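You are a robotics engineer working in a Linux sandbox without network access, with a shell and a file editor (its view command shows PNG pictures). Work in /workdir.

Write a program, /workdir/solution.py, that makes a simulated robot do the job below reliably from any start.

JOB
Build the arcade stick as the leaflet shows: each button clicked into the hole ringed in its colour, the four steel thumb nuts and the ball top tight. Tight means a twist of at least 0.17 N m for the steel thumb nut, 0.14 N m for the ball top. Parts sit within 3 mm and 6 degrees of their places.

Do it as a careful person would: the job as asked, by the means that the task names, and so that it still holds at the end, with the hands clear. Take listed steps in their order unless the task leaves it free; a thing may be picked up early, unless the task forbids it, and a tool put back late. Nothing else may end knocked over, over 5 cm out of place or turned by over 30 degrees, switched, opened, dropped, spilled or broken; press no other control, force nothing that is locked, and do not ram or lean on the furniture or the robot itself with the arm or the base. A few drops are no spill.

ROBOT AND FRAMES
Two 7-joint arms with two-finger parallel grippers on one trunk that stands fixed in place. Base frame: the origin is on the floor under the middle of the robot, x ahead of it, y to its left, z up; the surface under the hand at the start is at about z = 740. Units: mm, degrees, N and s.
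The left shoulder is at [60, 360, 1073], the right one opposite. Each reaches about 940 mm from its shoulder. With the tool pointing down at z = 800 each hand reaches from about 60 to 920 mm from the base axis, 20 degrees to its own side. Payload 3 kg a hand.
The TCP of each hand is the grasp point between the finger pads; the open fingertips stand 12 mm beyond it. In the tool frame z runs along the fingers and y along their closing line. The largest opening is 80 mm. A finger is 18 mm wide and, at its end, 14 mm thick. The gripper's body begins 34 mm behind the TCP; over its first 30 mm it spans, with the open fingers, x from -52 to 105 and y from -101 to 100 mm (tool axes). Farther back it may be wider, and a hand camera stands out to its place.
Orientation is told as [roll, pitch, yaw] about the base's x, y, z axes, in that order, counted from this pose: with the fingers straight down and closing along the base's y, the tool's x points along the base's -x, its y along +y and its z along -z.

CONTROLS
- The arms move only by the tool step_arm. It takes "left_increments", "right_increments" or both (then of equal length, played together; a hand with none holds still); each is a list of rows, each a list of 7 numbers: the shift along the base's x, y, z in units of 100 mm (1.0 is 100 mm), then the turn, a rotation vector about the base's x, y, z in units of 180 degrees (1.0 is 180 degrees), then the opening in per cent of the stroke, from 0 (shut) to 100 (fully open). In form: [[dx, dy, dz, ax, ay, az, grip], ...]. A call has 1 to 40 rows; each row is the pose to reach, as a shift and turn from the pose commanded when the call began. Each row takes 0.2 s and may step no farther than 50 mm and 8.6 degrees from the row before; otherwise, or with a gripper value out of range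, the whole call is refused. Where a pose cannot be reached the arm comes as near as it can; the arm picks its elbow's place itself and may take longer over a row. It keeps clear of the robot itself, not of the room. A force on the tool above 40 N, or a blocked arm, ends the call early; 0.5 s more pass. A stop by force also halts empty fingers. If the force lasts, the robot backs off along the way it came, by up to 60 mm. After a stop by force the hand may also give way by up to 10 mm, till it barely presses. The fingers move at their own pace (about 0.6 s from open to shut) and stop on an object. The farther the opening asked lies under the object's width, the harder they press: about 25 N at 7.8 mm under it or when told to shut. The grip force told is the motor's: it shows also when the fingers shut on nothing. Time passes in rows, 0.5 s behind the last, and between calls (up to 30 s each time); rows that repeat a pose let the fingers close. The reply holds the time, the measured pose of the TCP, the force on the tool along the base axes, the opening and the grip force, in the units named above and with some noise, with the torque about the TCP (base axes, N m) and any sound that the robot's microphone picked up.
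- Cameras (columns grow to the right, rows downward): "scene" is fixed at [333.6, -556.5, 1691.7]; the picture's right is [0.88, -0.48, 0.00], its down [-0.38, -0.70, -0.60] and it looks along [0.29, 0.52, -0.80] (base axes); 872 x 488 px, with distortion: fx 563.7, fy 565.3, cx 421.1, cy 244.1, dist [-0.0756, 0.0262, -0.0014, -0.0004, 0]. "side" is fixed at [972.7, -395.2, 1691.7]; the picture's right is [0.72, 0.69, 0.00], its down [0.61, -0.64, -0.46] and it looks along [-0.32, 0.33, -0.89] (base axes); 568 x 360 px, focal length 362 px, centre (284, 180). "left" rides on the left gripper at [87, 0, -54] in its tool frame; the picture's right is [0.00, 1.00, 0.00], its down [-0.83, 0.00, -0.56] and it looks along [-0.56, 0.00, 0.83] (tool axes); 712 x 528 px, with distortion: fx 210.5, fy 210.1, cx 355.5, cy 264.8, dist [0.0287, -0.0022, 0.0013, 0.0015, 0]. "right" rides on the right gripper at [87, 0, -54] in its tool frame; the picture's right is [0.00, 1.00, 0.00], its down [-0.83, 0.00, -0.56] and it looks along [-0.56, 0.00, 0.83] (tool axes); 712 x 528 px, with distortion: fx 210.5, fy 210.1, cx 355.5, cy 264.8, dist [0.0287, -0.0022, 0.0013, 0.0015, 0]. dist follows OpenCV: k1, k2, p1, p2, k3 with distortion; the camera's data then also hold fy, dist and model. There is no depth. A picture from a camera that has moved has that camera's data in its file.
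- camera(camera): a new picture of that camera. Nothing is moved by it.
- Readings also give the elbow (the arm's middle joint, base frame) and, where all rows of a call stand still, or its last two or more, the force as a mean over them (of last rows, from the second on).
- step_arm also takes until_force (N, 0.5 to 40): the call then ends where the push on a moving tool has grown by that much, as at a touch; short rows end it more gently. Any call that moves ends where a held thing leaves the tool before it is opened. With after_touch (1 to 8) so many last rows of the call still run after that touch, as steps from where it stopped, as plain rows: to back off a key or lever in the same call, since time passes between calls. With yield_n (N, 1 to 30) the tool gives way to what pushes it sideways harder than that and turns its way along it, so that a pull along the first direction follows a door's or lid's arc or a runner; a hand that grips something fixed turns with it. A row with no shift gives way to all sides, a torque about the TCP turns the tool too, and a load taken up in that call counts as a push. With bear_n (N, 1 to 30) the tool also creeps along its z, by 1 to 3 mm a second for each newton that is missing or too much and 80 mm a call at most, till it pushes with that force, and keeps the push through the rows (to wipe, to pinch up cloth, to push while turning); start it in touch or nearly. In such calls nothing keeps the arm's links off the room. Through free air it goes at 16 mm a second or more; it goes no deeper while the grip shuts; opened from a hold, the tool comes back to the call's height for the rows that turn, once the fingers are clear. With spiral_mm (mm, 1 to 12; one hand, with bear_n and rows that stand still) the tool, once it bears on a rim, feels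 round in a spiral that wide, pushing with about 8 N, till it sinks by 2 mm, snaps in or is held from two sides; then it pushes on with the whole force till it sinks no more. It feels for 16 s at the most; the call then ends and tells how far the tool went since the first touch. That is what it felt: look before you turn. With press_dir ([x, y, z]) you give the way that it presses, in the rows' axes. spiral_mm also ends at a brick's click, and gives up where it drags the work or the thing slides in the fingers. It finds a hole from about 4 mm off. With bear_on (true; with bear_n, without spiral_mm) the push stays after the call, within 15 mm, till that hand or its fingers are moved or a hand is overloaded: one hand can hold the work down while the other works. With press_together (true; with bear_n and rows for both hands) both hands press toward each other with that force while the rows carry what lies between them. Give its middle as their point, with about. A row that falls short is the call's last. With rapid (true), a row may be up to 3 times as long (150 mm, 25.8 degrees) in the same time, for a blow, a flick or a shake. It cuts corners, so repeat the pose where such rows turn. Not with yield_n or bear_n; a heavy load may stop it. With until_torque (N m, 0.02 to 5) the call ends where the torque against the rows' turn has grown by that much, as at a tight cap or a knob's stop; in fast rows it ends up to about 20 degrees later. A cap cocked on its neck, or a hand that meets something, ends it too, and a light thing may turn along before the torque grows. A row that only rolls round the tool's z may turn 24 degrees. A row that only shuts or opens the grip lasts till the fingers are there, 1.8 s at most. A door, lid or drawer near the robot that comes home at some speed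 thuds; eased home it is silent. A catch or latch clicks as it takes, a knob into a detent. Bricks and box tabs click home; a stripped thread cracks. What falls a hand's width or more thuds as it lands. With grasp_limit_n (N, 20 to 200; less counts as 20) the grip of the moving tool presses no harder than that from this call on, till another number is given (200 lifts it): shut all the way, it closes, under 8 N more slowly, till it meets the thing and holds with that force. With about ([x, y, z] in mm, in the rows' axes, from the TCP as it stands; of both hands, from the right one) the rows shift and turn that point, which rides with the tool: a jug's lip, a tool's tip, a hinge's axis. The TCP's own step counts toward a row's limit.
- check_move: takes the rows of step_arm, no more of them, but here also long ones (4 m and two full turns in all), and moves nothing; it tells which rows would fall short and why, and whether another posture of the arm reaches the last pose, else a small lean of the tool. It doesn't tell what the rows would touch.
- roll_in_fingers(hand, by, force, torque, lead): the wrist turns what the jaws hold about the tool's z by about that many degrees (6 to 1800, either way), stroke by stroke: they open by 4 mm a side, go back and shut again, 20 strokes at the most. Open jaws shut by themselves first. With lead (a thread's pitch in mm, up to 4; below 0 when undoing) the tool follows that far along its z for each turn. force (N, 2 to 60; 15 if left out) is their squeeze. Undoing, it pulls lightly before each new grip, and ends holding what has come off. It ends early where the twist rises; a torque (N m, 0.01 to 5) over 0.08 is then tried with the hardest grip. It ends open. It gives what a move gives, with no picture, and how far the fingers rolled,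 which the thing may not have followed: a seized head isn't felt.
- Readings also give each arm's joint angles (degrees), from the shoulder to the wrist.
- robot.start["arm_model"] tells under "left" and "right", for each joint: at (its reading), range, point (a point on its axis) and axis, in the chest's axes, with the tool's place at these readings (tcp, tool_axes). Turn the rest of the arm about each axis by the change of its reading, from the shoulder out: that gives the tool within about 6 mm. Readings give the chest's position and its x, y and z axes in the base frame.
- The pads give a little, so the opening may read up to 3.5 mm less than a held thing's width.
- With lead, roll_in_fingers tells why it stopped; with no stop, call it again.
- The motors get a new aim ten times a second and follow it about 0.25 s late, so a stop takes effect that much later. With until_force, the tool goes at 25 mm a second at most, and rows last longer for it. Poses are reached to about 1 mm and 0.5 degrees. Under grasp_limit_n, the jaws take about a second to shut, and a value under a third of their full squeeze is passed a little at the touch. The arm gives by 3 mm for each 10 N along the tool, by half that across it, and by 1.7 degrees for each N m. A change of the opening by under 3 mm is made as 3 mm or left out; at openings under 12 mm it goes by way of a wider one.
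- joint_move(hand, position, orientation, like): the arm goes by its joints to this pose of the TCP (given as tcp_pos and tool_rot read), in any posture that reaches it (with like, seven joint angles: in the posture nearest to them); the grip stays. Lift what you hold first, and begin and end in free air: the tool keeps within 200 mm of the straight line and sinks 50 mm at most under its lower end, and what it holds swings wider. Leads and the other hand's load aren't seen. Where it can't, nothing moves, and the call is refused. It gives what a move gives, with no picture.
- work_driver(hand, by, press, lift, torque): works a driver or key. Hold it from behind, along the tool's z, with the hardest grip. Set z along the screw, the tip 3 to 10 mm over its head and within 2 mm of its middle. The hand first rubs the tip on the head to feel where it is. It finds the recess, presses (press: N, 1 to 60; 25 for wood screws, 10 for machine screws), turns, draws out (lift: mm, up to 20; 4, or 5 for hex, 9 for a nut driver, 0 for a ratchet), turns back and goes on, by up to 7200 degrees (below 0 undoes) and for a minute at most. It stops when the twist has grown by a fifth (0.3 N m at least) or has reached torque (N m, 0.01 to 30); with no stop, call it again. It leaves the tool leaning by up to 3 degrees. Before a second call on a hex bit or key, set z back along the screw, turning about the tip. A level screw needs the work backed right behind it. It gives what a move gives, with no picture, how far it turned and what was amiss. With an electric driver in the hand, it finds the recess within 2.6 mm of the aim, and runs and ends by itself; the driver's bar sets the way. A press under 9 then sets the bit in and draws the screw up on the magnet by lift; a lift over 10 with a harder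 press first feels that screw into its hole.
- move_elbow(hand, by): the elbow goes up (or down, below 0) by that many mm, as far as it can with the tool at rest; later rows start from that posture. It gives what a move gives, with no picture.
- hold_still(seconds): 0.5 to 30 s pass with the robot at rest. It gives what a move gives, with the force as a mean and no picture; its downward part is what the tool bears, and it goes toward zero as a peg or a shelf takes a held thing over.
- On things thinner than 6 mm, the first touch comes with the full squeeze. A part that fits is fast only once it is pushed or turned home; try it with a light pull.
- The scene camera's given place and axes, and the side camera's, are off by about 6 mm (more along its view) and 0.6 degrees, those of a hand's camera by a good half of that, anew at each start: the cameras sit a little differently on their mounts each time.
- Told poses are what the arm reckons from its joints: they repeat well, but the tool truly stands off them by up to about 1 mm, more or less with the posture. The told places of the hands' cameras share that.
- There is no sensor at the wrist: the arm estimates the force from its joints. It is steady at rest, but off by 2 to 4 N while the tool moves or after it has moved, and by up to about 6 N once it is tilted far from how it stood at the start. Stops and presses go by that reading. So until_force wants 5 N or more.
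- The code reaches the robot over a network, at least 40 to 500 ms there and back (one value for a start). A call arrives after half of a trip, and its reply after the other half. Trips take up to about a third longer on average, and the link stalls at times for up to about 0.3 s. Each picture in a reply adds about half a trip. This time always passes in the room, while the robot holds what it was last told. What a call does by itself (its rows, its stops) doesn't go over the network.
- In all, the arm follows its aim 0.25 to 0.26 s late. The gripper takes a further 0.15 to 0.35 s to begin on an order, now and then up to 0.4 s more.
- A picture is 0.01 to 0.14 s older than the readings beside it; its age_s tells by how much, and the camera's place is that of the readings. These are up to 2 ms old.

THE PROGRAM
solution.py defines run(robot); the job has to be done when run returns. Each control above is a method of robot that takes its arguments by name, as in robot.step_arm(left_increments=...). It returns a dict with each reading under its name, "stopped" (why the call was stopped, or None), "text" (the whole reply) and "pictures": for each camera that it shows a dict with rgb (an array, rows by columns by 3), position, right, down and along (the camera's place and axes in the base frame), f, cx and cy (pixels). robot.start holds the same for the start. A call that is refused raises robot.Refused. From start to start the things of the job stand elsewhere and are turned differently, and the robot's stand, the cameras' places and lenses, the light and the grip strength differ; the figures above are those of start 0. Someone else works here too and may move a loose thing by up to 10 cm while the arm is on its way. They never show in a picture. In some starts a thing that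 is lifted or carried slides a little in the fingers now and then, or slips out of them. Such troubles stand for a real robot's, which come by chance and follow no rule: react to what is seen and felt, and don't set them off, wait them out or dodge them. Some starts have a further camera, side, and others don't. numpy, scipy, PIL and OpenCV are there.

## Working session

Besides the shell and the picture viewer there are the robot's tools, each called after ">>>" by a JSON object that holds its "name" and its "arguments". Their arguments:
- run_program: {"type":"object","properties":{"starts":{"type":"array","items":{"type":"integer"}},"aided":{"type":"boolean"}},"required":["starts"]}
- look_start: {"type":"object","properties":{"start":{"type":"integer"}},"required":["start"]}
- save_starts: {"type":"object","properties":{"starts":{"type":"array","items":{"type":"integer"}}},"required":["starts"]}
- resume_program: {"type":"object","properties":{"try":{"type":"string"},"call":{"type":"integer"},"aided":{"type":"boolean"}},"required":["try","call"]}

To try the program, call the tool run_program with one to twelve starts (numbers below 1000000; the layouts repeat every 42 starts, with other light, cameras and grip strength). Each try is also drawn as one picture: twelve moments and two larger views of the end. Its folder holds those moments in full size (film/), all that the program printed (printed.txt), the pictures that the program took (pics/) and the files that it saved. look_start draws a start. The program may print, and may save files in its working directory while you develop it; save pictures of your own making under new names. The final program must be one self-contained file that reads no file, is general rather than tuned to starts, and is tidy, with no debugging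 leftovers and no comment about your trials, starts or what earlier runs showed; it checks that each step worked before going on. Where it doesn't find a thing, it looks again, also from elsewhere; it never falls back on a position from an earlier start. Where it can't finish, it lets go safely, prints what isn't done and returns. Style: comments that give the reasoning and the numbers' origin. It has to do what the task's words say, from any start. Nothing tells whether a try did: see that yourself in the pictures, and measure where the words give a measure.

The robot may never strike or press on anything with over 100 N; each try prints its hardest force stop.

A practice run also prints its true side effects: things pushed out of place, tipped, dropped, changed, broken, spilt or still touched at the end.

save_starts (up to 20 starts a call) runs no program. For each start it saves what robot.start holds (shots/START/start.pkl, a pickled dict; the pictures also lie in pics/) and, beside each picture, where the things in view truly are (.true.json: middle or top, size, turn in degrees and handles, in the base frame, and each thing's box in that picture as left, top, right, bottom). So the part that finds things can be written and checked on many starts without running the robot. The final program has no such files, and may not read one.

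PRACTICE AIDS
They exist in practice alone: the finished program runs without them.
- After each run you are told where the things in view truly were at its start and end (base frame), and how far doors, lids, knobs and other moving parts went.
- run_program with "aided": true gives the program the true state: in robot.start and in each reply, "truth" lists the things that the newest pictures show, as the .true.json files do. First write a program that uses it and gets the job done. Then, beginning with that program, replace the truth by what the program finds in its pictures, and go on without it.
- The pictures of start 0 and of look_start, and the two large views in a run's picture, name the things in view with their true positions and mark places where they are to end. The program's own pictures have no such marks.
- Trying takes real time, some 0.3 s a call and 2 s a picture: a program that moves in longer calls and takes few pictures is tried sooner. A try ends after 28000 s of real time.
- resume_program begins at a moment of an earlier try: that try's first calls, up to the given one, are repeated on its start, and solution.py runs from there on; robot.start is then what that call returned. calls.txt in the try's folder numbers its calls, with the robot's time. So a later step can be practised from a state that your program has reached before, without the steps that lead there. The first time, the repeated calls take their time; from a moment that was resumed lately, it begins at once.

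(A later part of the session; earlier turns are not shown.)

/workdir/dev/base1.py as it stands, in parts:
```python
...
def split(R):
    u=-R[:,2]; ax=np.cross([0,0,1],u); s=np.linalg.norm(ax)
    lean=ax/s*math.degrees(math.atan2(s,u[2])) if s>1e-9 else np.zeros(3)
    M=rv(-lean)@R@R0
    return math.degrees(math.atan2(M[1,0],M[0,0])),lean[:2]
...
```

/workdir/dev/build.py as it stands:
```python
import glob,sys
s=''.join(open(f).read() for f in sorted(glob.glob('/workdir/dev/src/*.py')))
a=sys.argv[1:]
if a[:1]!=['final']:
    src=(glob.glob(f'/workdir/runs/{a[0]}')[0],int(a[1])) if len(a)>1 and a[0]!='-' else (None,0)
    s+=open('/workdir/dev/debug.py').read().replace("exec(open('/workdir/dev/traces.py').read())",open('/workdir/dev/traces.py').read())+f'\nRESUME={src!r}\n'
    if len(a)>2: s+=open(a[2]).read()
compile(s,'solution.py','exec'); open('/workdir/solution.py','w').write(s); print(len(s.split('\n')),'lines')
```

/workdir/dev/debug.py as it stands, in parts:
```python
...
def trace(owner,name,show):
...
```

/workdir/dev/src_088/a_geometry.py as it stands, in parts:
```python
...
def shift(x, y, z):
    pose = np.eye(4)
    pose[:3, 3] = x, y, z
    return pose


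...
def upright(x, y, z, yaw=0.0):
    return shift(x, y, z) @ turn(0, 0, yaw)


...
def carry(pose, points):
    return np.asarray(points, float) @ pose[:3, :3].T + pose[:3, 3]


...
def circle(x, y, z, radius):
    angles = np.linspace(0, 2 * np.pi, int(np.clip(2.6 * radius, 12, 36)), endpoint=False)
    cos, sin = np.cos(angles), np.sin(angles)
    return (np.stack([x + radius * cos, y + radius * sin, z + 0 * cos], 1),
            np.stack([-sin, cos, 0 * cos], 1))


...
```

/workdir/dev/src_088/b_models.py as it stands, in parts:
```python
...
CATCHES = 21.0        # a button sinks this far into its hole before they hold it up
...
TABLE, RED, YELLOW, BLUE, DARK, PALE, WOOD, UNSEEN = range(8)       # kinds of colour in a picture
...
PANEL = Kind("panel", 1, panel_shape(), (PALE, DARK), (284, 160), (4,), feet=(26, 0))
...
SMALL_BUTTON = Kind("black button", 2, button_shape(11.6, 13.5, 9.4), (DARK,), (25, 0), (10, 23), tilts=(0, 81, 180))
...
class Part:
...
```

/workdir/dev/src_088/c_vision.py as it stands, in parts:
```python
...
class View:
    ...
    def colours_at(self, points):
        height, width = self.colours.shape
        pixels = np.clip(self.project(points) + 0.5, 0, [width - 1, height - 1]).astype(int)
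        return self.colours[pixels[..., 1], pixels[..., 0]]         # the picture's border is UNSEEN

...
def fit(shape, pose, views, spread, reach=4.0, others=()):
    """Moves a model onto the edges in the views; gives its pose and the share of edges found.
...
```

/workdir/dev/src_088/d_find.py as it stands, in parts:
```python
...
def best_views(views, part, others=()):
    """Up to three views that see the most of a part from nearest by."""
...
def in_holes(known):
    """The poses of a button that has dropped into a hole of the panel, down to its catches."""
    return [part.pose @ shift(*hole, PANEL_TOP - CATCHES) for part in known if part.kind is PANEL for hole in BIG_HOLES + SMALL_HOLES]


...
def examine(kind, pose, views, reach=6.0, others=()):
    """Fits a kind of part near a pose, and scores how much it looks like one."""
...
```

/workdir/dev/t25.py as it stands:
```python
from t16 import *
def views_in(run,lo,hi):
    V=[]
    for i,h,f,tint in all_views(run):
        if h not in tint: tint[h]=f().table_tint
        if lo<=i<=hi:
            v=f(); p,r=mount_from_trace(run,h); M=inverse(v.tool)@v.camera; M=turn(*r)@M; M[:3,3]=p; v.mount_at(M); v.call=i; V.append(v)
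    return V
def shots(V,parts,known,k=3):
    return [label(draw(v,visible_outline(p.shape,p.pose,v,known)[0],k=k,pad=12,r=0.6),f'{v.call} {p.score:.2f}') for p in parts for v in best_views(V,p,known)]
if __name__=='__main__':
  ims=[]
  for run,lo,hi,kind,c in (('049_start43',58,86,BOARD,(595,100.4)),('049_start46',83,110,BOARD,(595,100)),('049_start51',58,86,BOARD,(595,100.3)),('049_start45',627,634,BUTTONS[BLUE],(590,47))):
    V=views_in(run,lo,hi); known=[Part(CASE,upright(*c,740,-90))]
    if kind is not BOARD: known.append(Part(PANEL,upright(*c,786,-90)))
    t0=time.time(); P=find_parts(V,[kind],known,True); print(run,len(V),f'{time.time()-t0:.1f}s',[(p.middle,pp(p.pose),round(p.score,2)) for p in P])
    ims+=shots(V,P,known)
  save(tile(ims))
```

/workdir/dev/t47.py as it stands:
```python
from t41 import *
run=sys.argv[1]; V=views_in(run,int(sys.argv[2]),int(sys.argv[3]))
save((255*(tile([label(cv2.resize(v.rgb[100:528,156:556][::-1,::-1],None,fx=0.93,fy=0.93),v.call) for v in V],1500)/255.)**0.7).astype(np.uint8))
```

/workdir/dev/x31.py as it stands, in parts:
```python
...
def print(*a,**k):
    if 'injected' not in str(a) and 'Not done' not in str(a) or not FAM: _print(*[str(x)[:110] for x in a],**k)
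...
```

```bash
cd /workdir/dev; python3 t47.py 088_start143 655 720; cat t41.py | head -40
```

```text
from t25 import *
def crop(v,c,r=40,k=3):
    x,y=v.project(np.array([c],float))[0].astype(int)
    im=cv2.copyMakeBorder(v.rgb,r,r,r,r,cv2.BORDER_CONSTANT)[y:y+2*r,x:x+2*r]
    return label(cv2.resize(im,None,fx=k,fy=k,interpolation=cv2.INTER_CUBIC),f'{v.call}')
if __name__=='__main__':
    ims=[]
    for lo,hi,c in ((310,321,(366,-117,757)),(340,351,(360,-115,757)),(370,382,(362,-112,757))):
        ims+=[crop(v,c,45,3) for v in views_in('059_start4002',lo,hi)]
    save(tile(ims,1100))
```

View /workdir/pics/m.png

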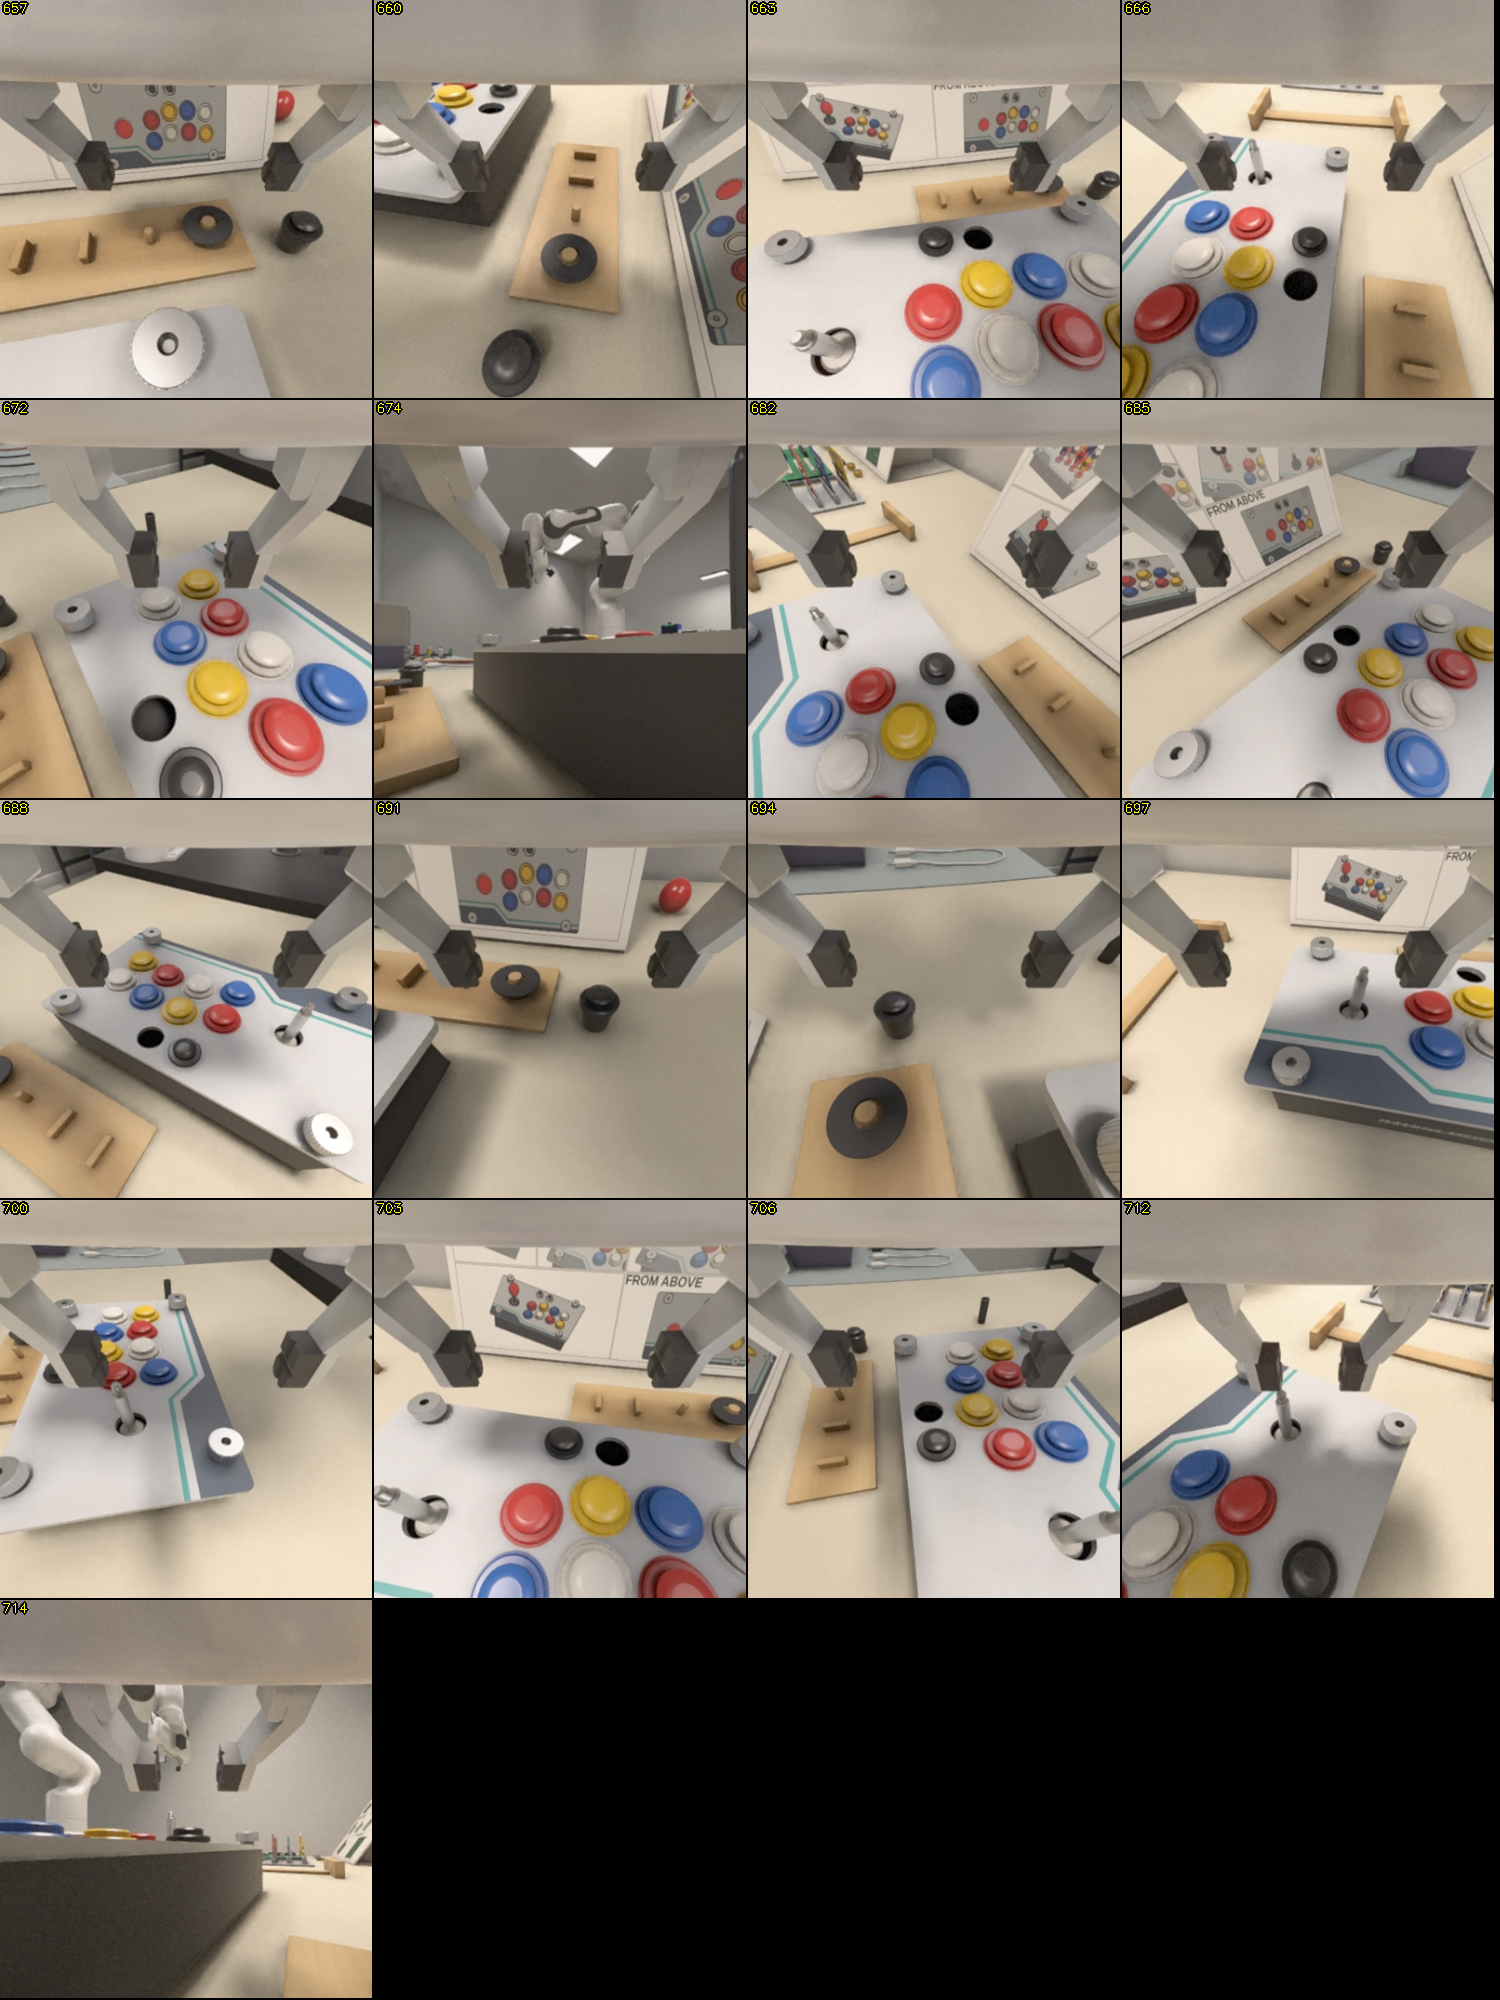

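```bash
cd /workdir/dev; cat src/b_models.py; cat t77.py; cat t25.py | head -40
```

```text
# ---------------------------------------------------------------- the parts
# Sizes measured on the kit. Each frame has its origin under the part's middle, z up.

STUDS = [(x, y) for x in (-112, 112) for y in (-67, 67)]
LEVER_HOLE = (-76, -4)
BIG_HOLES = [(-18, 8), (-18, -30), (20, 20), (20, -18), (58, 20), (58, -18), (96, 14), (96, -24)]
SMALL_HOLES = [(-8, 58), (26, 58)]
RIM_Z = 46.0          # top of the case's walls, on which the panel lies
PANEL_TOP = 4.0
STUD_TOP = 58.5
PITCH = 1.0           # of the studs' threads and the lever's
SHAFT_TOP = 81.0      # tip of the lever's thread over its own foot
NUT_TOP = 12.8
CATCHES = 21.0        # a button sinks this far into its hole before they hold it up
BALL_MIDDLE = 16.0
WASHER_PEG = (-66, 0, 22)       # its top, on the tray


def case_shape():
    walls = [Box(-125, 125, side * 77, side * 80, 0, RIM_Z) for side in (-1, 1)]
    walls += [Box(side * 122, side * 125, -80, 80, 0, RIM_Z) for side in (-1, 1)]
    posts = [Box(x / 112 * 102, x / 112 * 122, y / 67 * 57, y / 67 * 77, 0, RIM_Z) for x, y in STUDS]
    studs = [Cylinder(3, RIM_Z, STUD_TOP, x, y) for x, y in STUDS]
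    marks = [rectangle(-125, 125, -80, 80, RIM_Z), rectangle(4, 86, -24, 14, 6.4)]     # rim, grey plate
    marks += [circle(x, -5, 14.3, 5) for x in (12, 78)]           # the board's standoffs
    return Shape(walls + posts + studs + [Box(-122, 122, -77, 77, 0, 6)], marks, drawn=studs)


def panel_shape():
    marks = [circle(x, y, PANEL_TOP, 18) for x, y in BIG_HOLES]     # the coloured rings
    marks += [circle(x, y, PANEL_TOP, 11.8) for x, y in SMALL_HOLES + [LEVER_HOLE]]
    marks += [circle(x, y, PANEL_TOP, 3.5) for x, y in STUDS]
    marks.append(rectangle(-142, 142, -80, 80, PANEL_TOP))
    return Shape([Box(-142, 142, -80, 80, 0, PANEL_TOP)], marks, drawn=[])


def button_shape(body, flange, plunger):
    """Body, flange and plunger, with their rounded rims where pictures show them; the top is at 30."""
    return Shape([Cylinder(body, 0.9, 22.6, taper=1.5), Cylinder(flange, 22.6, 24), Cylinder(plunger, 24, 29)])


def tray_shape():
    """The wooden tray, with pegs for the washer and the sleeve and two rails for the board."""
    props = [Cylinder(5, 6, 22, -66), Cylinder(3.3, 6, 21, -22), Box(22, 27, -12, 12, 6, 15), Box(64, 69, -12, 12, 6, 15)]
    return Shape([Box(-95, 95, -35, 35, 0, 6)] + props, [rectangle(-95, 95, -35, 35, 6)], drawn=props)


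def rest_shape():
    """Two blocks and a flat bar between them, in the frame of the panel that lies on them."""
    return Shape([Box(side * 115, side * 129, -56, 56, -26, 0) for side in (-1, 1)] + [Box(-116, 116, -17, 17, -26, -20)])


def board_shape():
    """The circuit board with its USB socket and its long connector."""
    sockets = [(10, 21.8, 1.7, 17.2, 12), (-22, 22, -15.8, -9, 10)]
    solids = [Box(-40, 40, -18, 18, 0, 1.7)] + [Box(*plan, 1.7, top) for *plan, top in sockets]
    marks = [circle(-33, 0, 1.7, 1.9), circle(33, 0, 1.7, 2.9)] + [rectangle(*socket) for socket in sockets]
    return Shape(solids, marks, drawn=solids[:1])


def lever_shape():
    """A box of switches between two plates, the collar, the shaft and its thread."""
    solids = [Box(-28, 28, -28, 28, 0, 25.5), Cylinder(10.5, 25.5, 33), Cylinder(4.5, 33, 73), Cylinder(3, 73, SHAFT_TOP)]
    return Shape(solids, [rectangle(-28, 28, -28, 28, z) for z in (0, 3, 25.5)], drawn=solids[2:])


TABLE, RED, YELLOW, BLUE, DARK, PALE, WOOD, UNSEEN = range(8)       # kinds of colour in a picture


@dataclasses.dataclass(eq=False)
class Kind:
    name: str
    count: int
    shape: Shape
    colours: tuple      # what its pixels look like; the first is the commonest
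    size: tuple         # length and width seen from above; no width for a round thing
    levels: tuple       # heights over its foot that its body fills
    feet: tuple = (0,)  # heights over the table at which it may be found
    tilts: tuple = (0,)     # in which it may come to rest after a fall


def button_kind(name, colour):
    levels = (25,) if colour == PALE else (10, 23)      # a white one's sides take on the table's tint
    return Kind(name + " button", 2, button_shape(14.6, 16.5, 12.2), (colour,), (31, 0), levels, tilts=(0, 81, 180))


CASE = Kind("case", 1, case_shape(), (DARK, PALE), (250, 160), (4, 44))
PANEL = Kind("panel", 1, panel_shape(), (PALE, DARK), (284, 160), (4,), feet=(26, 0))
TRAY = Kind("tray", 1, tray_shape(), (WOOD, DARK, BLUE), (190, 70), (6,))
BOARD = Kind("board", 1, board_shape(), (BLUE, PALE, DARK), (80, 36), (2,), feet=(2, 9, 16))
LEVER = Kind("lever", 1, lever_shape(), (PALE, DARK), (56, 56), (10, 25), tilts=(0, 90, 115, 130))
NUT = Kind("thumb nut", 4, Shape([Cylinder(6.8, 0, 3.8), Cylinder(11, 3.8, NUT_TOP)], [circle(0, 0, z, 3) for z in (0, NUT_TOP)]),
           (PALE, DARK), (22, 0), (7, 12), tilts=(0, 90, 180))
SLEEVE = Kind("sleeve", 1, Shape([Cylinder(6.6, 0, 34.8)], [circle(0, 0, 34.8, 4.7)]), (DARK,), (13.5, 0), (10, 30),
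              feet=(0, 6), tilts=(0, 90))
WASHER = Kind("washer", 1, Shape([Cylinder(19, 0, 2)], [circle(0, 0, 2, 7.3)]), (DARK,), (38, 0), (2,), feet=(16, 6, 0))
BALL = Kind("ball top", 1, Shape([Sphere(16.85, BALL_MIDDLE)]), (RED,), (34, 0), (16,))
SMALL_BUTTON = Kind("black button", 2, button_shape(11.6, 13.5, 9.4), (DARK,), (25, 0), (10, 23), tilts=(0, 81, 180))
BUTTONS = {colour: button_kind(name, colour)
           for name, colour in (("red", RED), ("yellow", YELLOW), ("blue", BLUE), ("white", PALE))}
LEAFLET = Kind("leaflet", 1, Shape([Box(-150, 150, -210, 210, -2, 0)], [rectangle(-150, 150, -210, 210, 0)], drawn=[]),
               (PALE,), (310, 420), (0,))
PANEL_REST = Kind("panel's rest", 1, rest_shape(), (DARK,), (0, 0), (0,))
KINDS = [CASE, PANEL, TRAY, BOARD, LEVER, *BUTTONS.values(), SMALL_BUTTON, BALL, NUT, SLEEVE, WASHER]
FLOORS = {CASE: 6.0, PANEL: PANEL_TOP, TRAY: 6.0}       # level faces on which other things may lie


@dataclasses.dataclass(eq=False)
class Part:
    kind: Kind
    pose: np.ndarray
    score: float = 1.0      # how well its edges and its colour were seen
    edges: float = 1.0      # the edges alone

    @property
    def likeness(self):
        """The score for a second look. Colour counts for less in it, since shiny faces mirror what is round them."""
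        return math.sqrt(self.score * self.edges)

    @property
    def shape(self):
        return self.kind.shape

    @property
    def middle(self):
        return carry(self.pose, self.shape.cloud.mean(0))

    def covers(self, point):
        """Whether a point lies over or under it."""
        (x, y, _), (length, width) = np.abs(carry(inverse(self.pose), point)), self.kind.size
        return (x < length / 2 and y < width / 2) if width else math.hypot(x, y) < length / 2 + 3


def floor_under(parts, x, y):
    return max((part.pose[2, 3] + FLOORS[part.kind] for part in parts
                if part.kind in FLOORS and part.covers((x, y, TABLE_Z))), default=TABLE_Z)


# ---------------------------------------------------------------- the gripper, in the tool's frame

TIP = 12.0      # the fingertips stand this far beyond the TCP


@functools.lru_cache(maxsize=64)
def finger_boxes(opening):
    """Each finger is 14 thick at its pad and flares to 26 on its way up to the body."""
    half = opening / 2
    return [Box(-9, 9, side * (half + inner), side * (half + outer), z0, z1) for side in (-1, 1)
            for inner, outer, z0, z1 in ((0, 14.3, -5.2, TIP), (6, 19, -11, -5.2), (10, 23, -17, -11), (12, 26.3, -36, -17))]


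def finger_shape(opening):
    """What hides things from the hand's camera, which sees a pad end 9.6 beyond the TCP."""
    boxes = copy.deepcopy(finger_boxes(opening))
    for box in boxes:
        box.high[2] = min(box.high[2], 9.6)
    return Shape(boxes + [Box(-60, 33, -102, 102, -120, -37)])


def pad_shape(opening):
    """The dark pads' clearest edges: toward the finger, at the tip and at the far upper corner."""
    edges = [((8.4, 1.5, 9.6), (8.4, 8, 9.6)), ((8.4, 9.4, -4), (8.4, 9.4, 8.5)),
             ((-7.5, 8, -5.8), (7.5, 8, -5.8)), ((-8.4, 1.5, -5.8), (-8.4, 7.5, -5.8))]
    ends = np.array(edges) + [0, opening / 2, 0]
    return Shape([], [line(*pair * [1, side, 1]) for pair in ends for side in (-1, 1)])
from t41 import *
import re
def panel_at(run,call):
    t=[l for l in open(f'/workdir/runs/{run}/trace.txt') if ' locate (' in l and int(l.split()[0])<=call][-1]
    x,y,z,yaw=map(float,re.findall(r'-?\d+\.\d+',t.split('locate')[1])[:4]); return Part(PANEL,upright(x,y,786,yaw))
for run,lo,hi in (('086_start143',638,646),('086_start143',647,652),('086_start143',648,648),('086_start143',672,690),('086_start134',430,440),('086_start137',470,490)):
    V=views_in(run,lo,hi); P=panel_at(run,lo); print(run,[v.call for v in V])
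    for K in BUTTONS.values():
        print('  ',K.name[:5],np.array([examine(K,h,V,3,[P]).likeness for h in in_holes([P])]).round(2))
from t16 import *
def views_in(run,lo,hi):
    V=[]
    for i,h,f,tint in all_views(run):
        if h not in tint: tint[h]=f().table_tint
        if lo<=i<=hi:
            v=f(); p,r=mount_from_trace(run,h); M=inverse(v.tool)@v.camera; M=turn(*r)@M; M[:3,3]=p; v.mount_at(M); v.call=i; V.append(v)
    return V
def shots(V,parts,known,k=3):
    return [label(draw(v,visible_outline(p.shape,p.pose,v,known)[0],k=k,pad=12,r=0.6),f'{v.call} {p.score:.2f}') for p in parts for v in best_views(V,p,known)]
if __name__=='__main__':
  ims=[]
  for run,lo,hi,kind,c in (('049_start43',58,86,BOARD,(595,100.4)),('049_start46',83,110,BOARD,(595,100)),('049_start51',58,86,BOARD,(595,100.3)),('049_start45',627,634,BUTTONS[BLUE],(590,47))):
    V=views_in(run,lo,hi); known=[Part(CASE,upright(*c,740,-90))]
    if kind is not BOARD: known.append(Part(PANEL,upright(*c,786,-90)))
    t0=time.time(); P=find_parts(V,[kind],known,True); print(run,len(V),f'{time.time()-t0:.1f}s',[(p.middle,pp(p.pose),round(p.score,2)) for p in P])
    ims+=shots(V,P,known)
  save(tile(ims))
```

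```bash
cd /workdir/dev; cat src/c_vision.py
```

```text
# ---------------------------------------------------------------- pictures

def camera_pose(picture):
    pose = shift(*picture["position"])
    pose[:3, :3] = Rotation.from_matrix(np.array([picture[k] for k in ("right", "down", "along")]).T).as_matrix()
    return pose


def tints(image):
    """Logarithms of red over green, of blue over green, and of green: shade changes only the last."""
    logs = np.log(image + 4)
    return logs[..., 0] - logs[..., 1], logs[..., 2] - logs[..., 1], logs[..., 1]


class View:
    """One picture of a hand's camera, with the tool's pose and opening at that moment."""

    def __init__(self, picture, tool, mount, opening, table_tint=None):
        self.rgb, self.tool, self.opening = np.ascontiguousarray(picture["rgb"]), tool, opening
        self.focus = np.array([picture["f"], picture.get("fy", picture["f"])], float)
        self.centre = np.array([picture["cx"], picture["cy"]]) - 0.5    # told from the pixel's corner
        self.lens = np.array(picture.get("dist", np.zeros(5)), float)
        self.image = cv2.GaussianBlur(self.rgb.astype(np.float32), (0, 0), 0.6)
        self.fingers = finger_shape(opening)
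        self.mount_at(mount)
        self.table_tint = self.commonest_tint() if table_tint is None else table_tint

    def mount_at(self, mount):
        self.camera = self.tool @ mount
        self.eye = self.camera[:3, 3]

    def from_tool(self):
        """The same picture with the tool's frame for a world, to fit what rides in the hand."""
        other = copy.copy(self)
        other.tool = np.eye(4)
        other.mount_at(inverse(self.tool) @ self.camera)
        return other

    def project(self, points):
        local = (points - self.eye) @ self.camera[:3, :3]
        depth = np.maximum(local[..., 2], 1e-3)
        x, y = local[..., 0] / depth, local[..., 1] / depth
        k1, k2, p1, p2 = self.lens[:4]
        square = np.minimum(x * x + y * y, 9)       # beyond the picture the lens's model folds back
        radial = 1 + k1 * square + k2 * square ** 2
        return self.centre + self.focus * np.stack([x * radial + 2 * p1 * x * y + p2 * (square + 2 * x * x),
                                                    y * radial + 2 * p2 * x * y + p1 * (square + 2 * y * y)], -1)

    def rays(self, pixels):
        matrix = np.array([[self.focus[0], 0, self.centre[0]], [0, self.focus[1], self.centre[1]], [0, 0, 1]])
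        flat = cv2.undistortPoints(np.asarray(pixels, float).reshape(-1, 1, 2), matrix, self.lens)[:, 0]
        return unit(np.hstack([flat, np.ones((len(flat), 1))])) @ self.camera[:3, :3].T

    def commonest_tint(self):
        """The tint that most of the table top straight under the camera has."""
        points = grid(np.arange(0, 200, 5.0), np.arange(-150, 150, 5.0), [TABLE_Z]) + [*self.eye[:2], 0]
        red, blue, _ = tints(self.sample(self.project(points[self.sees(points)])))
        samples = np.stack([red, blue], 1)
        alike = np.abs(samples[:, None] - samples).max(2) < 0.02
        return np.median(samples[alike[alike.sum(1).argmax()]], axis=0)

    def colours(self):
        """Each pixel's kind of colour, judged against the table, which cancels light and cast."""
        red, blue, green = tints(cv2.GaussianBlur(self.image, (0, 0), 0.6))
        red, blue = red - self.table_tint[0], blue - self.table_tint[1]
        height, width = red.shape
        pixels = grid(np.arange(1.5, height, 4), np.arange(1.5, width, 4))[:, ::-1]
        covered = ~self.sees(self.eye + 1000 * self.rays(pixels), grow=1.5)
        covered = cv2.resize(covered.reshape(len(np.arange(1.5, height, 4)), -1).astype(np.uint8), (width, height))
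        plain = (np.abs(red) < 0.03) & (np.abs(blue) < 0.03) & (covered == 0)
        light = green - np.percentile(green[plain] if plain.sum() > 2000 else green, 65)
        black = (light < -1.3) | ((light < -0.55) & (blue > 0.04))      # shadows keep the table's tint
        return np.select([covered > 0, red > 0.45, blue < -0.6, blue - red > 0.5, black,
                          blue > 0.04, (red > 0.08) & (blue < -0.1)],
                         [UNSEEN, RED, YELLOW, BLUE, DARK, PALE, WOOD], TABLE).astype(np.uint8)

    def colours_at(self, points):
        height, width = self.colours.shape
        pixels = np.clip(self.project(points) + 0.5, 0, [width - 1, height - 1]).astype(int)
        return self.colours[pixels[..., 1], pixels[..., 0]]         # the picture's border is UNSEEN

    def inside(self, pixels, border):
        height, width = self.rgb.shape[:2]
        return ((pixels[..., 0] > border) & (pixels[..., 0] < width - 1 - border)
                & (pixels[..., 1] > border) & (pixels[..., 1] < height - 1 - border))

    def sees(self, points, others=(), grow=1.0):
        """Which points lie in the picture, hidden neither by the gripper nor by the other parts."""
        seen = self.inside(self.project(points), 6)
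        for shape, pose in [(self.fingers, self.tool)] + [(part.shape, part.pose) for part in others]:
            back = inverse(pose)
            seen &= ~shape.hides(carry(back, points), carry(back, self.eye), grow if shape is self.fingers else -0.3)
        return seen

    def sample(self, pixels, image=None):
        image = self.image if image is None else image
        flat = pixels.reshape(len(pixels), -1, 2).astype(np.float32)
        values = cv2.remap(image, flat, None, cv2.INTER_LINEAR, borderMode=cv2.BORDER_REPLICATE)
        return values.reshape(pixels.shape[:-1] + image.shape[2:])

    def normals(self, points, ways):
        """The pixels of a curve, and the directions across it in the picture."""
        pixels = self.project(points)
        along = unit(self.project(points + 0.05 * ways) - pixels)
        return pixels, np.stack([along[:, 1], -along[:, 0]], 1)

    def edge_offsets(self, pixels, normals, reach):
        """How far across the curve the clearest edge lies (pixels), and its contrast."""
        steps = np.arange(-reach - 0.75, reach + 0.76, 0.25)
        across = pixels[:, None] + steps[None, :, None] * normals[:, None]
        along = 0.8 * np.stack([-normals[:, 1], normals[:, 0]], 1)[:, None]
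        profile = (self.sample(across - along) + self.sample(across) + self.sample(across + along)) / 3
        contrast, steps = np.linalg.norm(profile[:, 4:] - profile[:, :-4], axis=2), steps[2:-2]
        before, middle, after = contrast[:, :-2], contrast[:, 1:-1], contrast[:, 2:]
        # Of two edges the nearer one wins, unless the farther is much the clearer.
        merit = np.where((middle >= before) & (middle > after), middle, 0) / (1 + (steps[1:-1] / reach) ** 2)
        pick = np.arange(len(pixels)), merit.argmax(1)
        bend = np.minimum(before[pick] - 2 * middle[pick] + after[pick], -1e-6)
        offsets = steps[1:-1][pick[1]] + 0.125 * (before[pick] - after[pick]) / bend
        return offsets, np.where(merit[pick] > 0, middle[pick], 0)


def visible_outline(shape, pose, view, others=()):
    points, ways = shape.outline(carry(inverse(pose), view.eye))
    points, ways = carry(pose, points), ways @ pose[:3, :3].T
    seen = view.sees(points, others)
    return points[seen], ways[seen]


def edge_strengths(shape, pose, view, shifts, others=(), across=0.7):
    """For each shift of a model and each point of its outline, from 0 to 1, how much the picture changes across it."""
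    points, ways = visible_outline(shape, pose, view, others)
    if len(points) == 0:
        return np.zeros((len(shifts), 0))
    aside, pixels = across * view.normals(points, ways)[1], view.project(points + shifts[:, None])
    contrast = np.linalg.norm(view.sample(pixels + aside) - view.sample(pixels - aside), axis=2)
    return contrast / (contrast + 20)


def slide(shape, pose, views, reach, others=()):
    """Tries level shifts of a model up to reach (mm) and takes the one with most edges under it."""
    shifts = grid(span(-reach, reach, 1.2), span(-reach, reach, 1.2), [0.0])
    merit = sum(edge_strengths(shape, pose, view, shifts, others).sum(1) for view in views)
    return shift(*shifts[np.argmax(merit - 1e-3 * np.linalg.norm(shifts, axis=1))]) @ pose


EDGE_CONTRAST = 5.0     # grey levels a pixel; the grain stays under half of it
PER_DEGREE = np.array([1, 1, 1, *[math.pi / 180] * 3])


def edge_rows(shape, pose, view, reach, pivot, others=()):
    """A row for each point of a model's outline: the pixels that it goes across itself for each mm
    of shift and each degree of turn about pivot, the pixels to the edge, and the edge's weight."""
    points, ways = visible_outline(shape, pose, view, others)
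    if len(points) == 0:
        return np.zeros((0, 8))
    pixels, normals = view.normals(points, ways)
    offset, contrast = view.edge_offsets(pixels, normals, reach)
    per_mm = np.stack([((view.project(points + 0.1 * axis) - pixels) * normals).sum(1) / 0.1 for axis in np.eye(3)], 1)
    return np.column_stack([np.hstack([per_mm, np.cross(points - pivot, per_mm)]) * PER_DEGREE,
                            offset, np.where(contrast > EDGE_CONTRAST, contrast / (contrast + 15), 0)])


def solve(rows, spread, moved, reach):
    """Least squares, with Cauchy's weights against wrong edges, for unknowns that lie within about
    spread of where they began and have moved so far. Gives the next step and the share of edges found."""
    slopes, offsets, weights = rows[:, :-2], rows[:, -2], rows[:, -1]
    step, scale, firmness = 0 * moved, max(0.35, reach / 4), np.maximum(spread, 1e-4) ** -2
    for _ in range(8):
        trust = weights / (1 + ((offsets - slopes @ step) / scale) ** 2) / (2 * scale) ** 2
        step = np.linalg.solve(slopes.T @ (trust[:, None] * slopes) + np.diag(firmness),
                               slopes.T @ (trust * offsets) - moved * firmness)
    return step, np.sum((weights > 0) & (np.abs(offsets - slopes @ step) < 0.8)) / max(len(rows), 1)


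def nudged(pose, step):
    return shift(*pose[:3, 3] + step[:3]) @ turn(*step[3:]) @ shift(*-pose[:3, 3]) @ pose


def fit(shape, pose, views, spread, reach=4.0, others=()):
    """Moves a model onto the edges in the views; gives its pose and the share of edges found.

    spread: how far it may be off in x, y, z and about x, y, z (base axes). reach: in pixels.
    """
    moved = np.zeros(6)
    for width in np.geomspace(reach, 1.5, 6):
        rows = np.vstack([edge_rows(shape, pose, view, width, pose[:3, 3], others) for view in views])
        step, found = solve(rows, spread, moved, width)
        pose, moved = nudged(pose, step), moved + step
    return pose, found
```

```bash
cd /workdir/dev; python3 build.py; cat > t78.py <<'EOF'
from t41 import *
import re
def panel_at(run,call):
    t=[l for l in open(f'/workdir/runs/{run}/trace.txt') if ' locate (' in l and int(l.split()[0])<=call][-1]
    x,y,z,yaw=map(float,re.findall(r'-?\d+\.\d+',t.split('locate')[1])[:4]); return Part(PANEL,upright(x,y,786,yaw))
K=SMALL_BUTTON
def edges(h,V,P):
    mouth=h@shift(0,0,CATCHES)
    out=[]
    for v in best_views(V,Part(K,mouth)):
        p,f=fit(K.shape,h,[v],(0.7,0.7,0.7,0.3,0.3,0.3),2,[P]); out.append(f)
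    return np.round(out,2)
def ring(h,V,r,z):
    mouth=h@shift(0,0,CATCHES)
    return np.round([np.mean(v.colours_at(carry(mouth,circle(0,0,z,r)[0]))==DARK) for v in best_views(V,Part(K,mouth))],2)
for run,lo,hi in (('088_start143',640,648),('088_start143',663,666),('088_start143',672,672),('088_start143',682,688),('088_start143',703,706),('086_start143',638,646),('086_start134',430,440),('086_start137',470,490)):
    V=views_in(run,lo,hi); P=panel_at(run,lo); print(run,[v.call for v in V])
    for i,h in enumerate(in_holes([P])):
        if i>=6: print('  ',i,round(examine(K,h,V,3,[P]).likeness,2),edges(h,V,P),ring(h,V,12.8,2.5),ring(h,V,9,8))
EOF
python3 t78.py
```

```text
2301 lines
088_start143 [642, 645, 648]
   6 0.0 [0.36 0.36] [0.3 0.3] [0. 0.]
   7 0.0 [0.39 0.45] [0. 0.] [0. 0.]
   8 0.0 [0.72 0.63 0.7 ] [1.   0.97 1.  ] [1. 1. 1.]
   9 0.0 [0.21 0.1  0.17] [0.73 0.64 0.24] [0.78 1.   0.52]
088_start143 [663, 666]
   6 0.0 [0.27 0.21] [0.27 0.33] [0. 0.]
   7 0.0 [0.25 0.21] [0. 0.] [0. 0.]
   8 0.0 [0.74 0.66] [1. 1.] [1. 1.]
   9 0.0 [0.11 0.18] [0.79 0.79] [0.96 0.96]
088_start143 [672]
   6 0.0 [0.41] [0.18] [0.]
   7 0.0 [0.48] [0.] [0.]
   8 0.0 [1.] [0.91] [0.83]
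   9 0.0 [0.07] [0.] [0.78]
088_start143 [682, 685, 688]
   6 0.0 [0.39 0.47] [0.45 0.33] [0. 0.]
   7 0.0 [0.44 0.53] [0. 0.] [0. 0.]
   8 0.0 [0.72 0.61 0.75] [1. 1. 1.] [1. 1. 1.]
   9 0.0 [0.09 0.18 0.19] [0.82 0.42 0.39] [1.   0.57 0.61]
088_start143 [703, 706]
   6 0.0 [0.36 0.43] [0.39 0.03] [0. 0.]
   7 0.0 [0.35 0.32] [0. 0.] [0. 0.]
   8 0.0 [0.74 0.73] [1. 1.] [1. 1.]
   9 0.0 [0.22 0.17] [0.67 0.27] [0.78 0.48]
086_start143 [639, 642, 645]
   6 0.0 [0.26 0.46 0.43] [0. 0. 0.] [0. 0. 0.]
   7 0.0 [0.31 0.41 0.41] [0.76 0.67 0.27] [0.83 0.87 0.61]
   8 0.0 [0.16 0.2  0.28] [0.24 0.3  0.3 ] [0.57 0.43 0.39]
   9 0.0 [0.25 0.25 0.25] [0.15 0.18 0.3 ] [0.52 0.43 0.35]
086_start134 [431, 434, 438, 440]
   6 0.0 [] [] []
   7 0.0 [] [] []
   8 0.0 [] [] []
   9 0.0 [] [] []
086_start137 [471, 474, 476, 486, 488]
   6 0.0 [0.28 0.4 ] [1.   0.45] [0.7  0.61]
   7 0.0 [0.18 0.36] [0.61 0.42] [0.7  0.39]
   8 0.0 [0.17 0.18] [0.3  0.33] [0.7  0.35]
   9 0.0 [0.23 0.21] [0.21 0.39] [0.83 0.43]
```

```bash
cd /workdir; ls runs | grep -E "_start(4|7|13|46|49|55|88|91|97|130|133|139|1012|1015|1021|2020|2023|2029)$" | tr '\n' ' '
```

```text
019_start4 025_start13 025_start4 025_start7 033_start7 034_start13 034_start4 034_start7 035_start7 036_start7 037_start7 038_start7 049_start46 086_start130 
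```

```bash
cd /workdir/dev; cat src/a_geometry.py | sed -n 1,110p; cat build.py; cat replay.py
```

```text
"""Builds the arcade stick in the leaflet's order, with the two hand cameras as its eyes.

Every part is a small solid model that is fitted to the edges in the pictures. A grasp is
chosen by reach and by clearance from all known things; the held part and its place are then
measured in one picture, and the part is set in by touch. Units: mm, degrees, N, N m.
"""
import collections
import copy
import dataclasses
import functools
import itertools
import math

import cv2
import numpy as np
from scipy.ndimage import maximum_filter1d
from scipy.optimize import linear_sum_assignment
from scipy.spatial.transform import Rotation

TABLE_Z = 740.0
UP = np.array([0.0, 0.0, 1.0])


# ---------------------------------------------------------------- poses (4 x 4 matrices)

def shift(x, y, z):
    pose = np.eye(4)
    pose[:3, 3] = x, y, z
    return pose


def turn(x, y, z):
    """The pose that turns by this rotation vector."""
    pose = np.eye(4)
    pose[:3, :3] = cv2.Rodrigues(np.radians([float(x), float(y), float(z)]))[0]
    return pose


def upright(x, y, z, yaw=0.0):
    return shift(x, y, z) @ turn(0, 0, yaw)


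def inverse(pose):
    return np.linalg.inv(pose)


def carry(pose, points):
    return np.asarray(points, float) @ pose[:3, :3].T + pose[:3, 3]


def yaw_of(pose):
    return math.degrees(math.atan2(pose[1, 0] - pose[0, 1], pose[0, 0] + pose[1, 1]))


def tilt_of(pose):
    return math.degrees(math.acos(np.clip(pose[2, 2], -1, 1)))


def rotvec_of(pose):
    return Rotation.from_matrix(pose[:3, :3]).as_rotvec(degrees=True)


def wrap(angle, period=360.0):
    return (angle + period / 2) % period - period / 2


def gap(a, b):
    """The level distance between two poses."""
    return float(np.linalg.norm(a[:2, 3] - b[:2, 3]))


def unit(vectors):
    return vectors / np.maximum(np.linalg.norm(vectors, axis=-1, keepdims=True), 1e-9)


# ---------------------------------------------------------------- solid models
# A curve is a pair of arrays: points on it, and its directions there.

def circle(x, y, z, radius):
    angles = np.linspace(0, 2 * np.pi, int(np.clip(2.6 * radius, 12, 36)), endpoint=False)
    cos, sin = np.cos(angles), np.sin(angles)
    return (np.stack([x + radius * cos, y + radius * sin, z + 0 * cos], 1),
            np.stack([-sin, cos, 0 * cos], 1))


def line(start, end):
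    start, end = np.array(start, float), np.array(end, float)
    count = int(np.clip(1.2 * math.sqrt(np.linalg.norm(end - start)), 1, 20))
    share = np.linspace(0.05, 0.95, 2 * count + 1)[1::2, None]
    return start + share * (end - start), np.tile(unit(end - start), (count, 1))


def join(curves):
    return tuple(np.concatenate(arrays) for arrays in zip(*curves))


def rectangle(x0, x1, y0, y1, z):
    corners = [(x0, y0, z), (x1, y0, z), (x1, y1, z), (x0, y1, z)]
    return join(line(corners[k - 1], corners[k]) for k in range(4))


def span(low, high, step):
    return np.linspace(low, high, int(math.ceil((high - low) / step)) + 1)


def grid(*axes):
    return np.stack(np.meshgrid(*axes, indexing="ij"), -1).reshape(-1, len(axes))


def slab(start, way, low, high):
import glob,sys
s=''.join(open(f).read() for f in sorted(glob.glob('/workdir/dev/src/*.py')))
a=sys.argv[1:]
if a[:1]!=['final']:
    src=(glob.glob(f'/workdir/runs/{a[0]}')[0],int(a[1])) if len(a)>1 and a[0]!='-' else (None,0)
    s+=open('/workdir/dev/debug.py').read().replace("exec(open('/workdir/dev/traces.py').read())",open('/workdir/dev/traces.py').read())+f'\nRESUME={src!r}\n'
    if len(a)>2: s+=open(a[2]).read()
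compile(s,'solution.py','exec'); open('/workdir/solution.py','w').write(s); print(len(s.split('\n')),'lines')
"""from replay import *; J=replay('027_start0',upto) -> Job object at that call (offline)"""
import sys,glob
sys.path.insert(0,'/workdir/dev')
from lib import *
import lib
_g=lib.__dict__
exec(compile(open('/workdir/dev/debug.py').read(),'debug','exec'),_g)
_g['RESUME']=(None,0)
JOBS=[]; VIEWS={}
_init=Job.__init__
def _i(s,*a): _init(s,*a); JOBS.append(s)
Job.__init__=_i
_look=Arm.look
def _l(s):
    v=_look(s); VIEWS[len(_g['TAPE'].log)-1]=v; return v
Arm.look=_l
def replay(run,upto=10**6,echo=False):
    _g['ECHO']=echo; _g['TRACE'].clear(); VIEWS.clear()
    _g['run'](None,glob.glob('/workdir/runs/'+run)[0],upto); return JOBS[-1]
def trace_lines(): return _g['TRACE']
Tape=_g['Tape']
```

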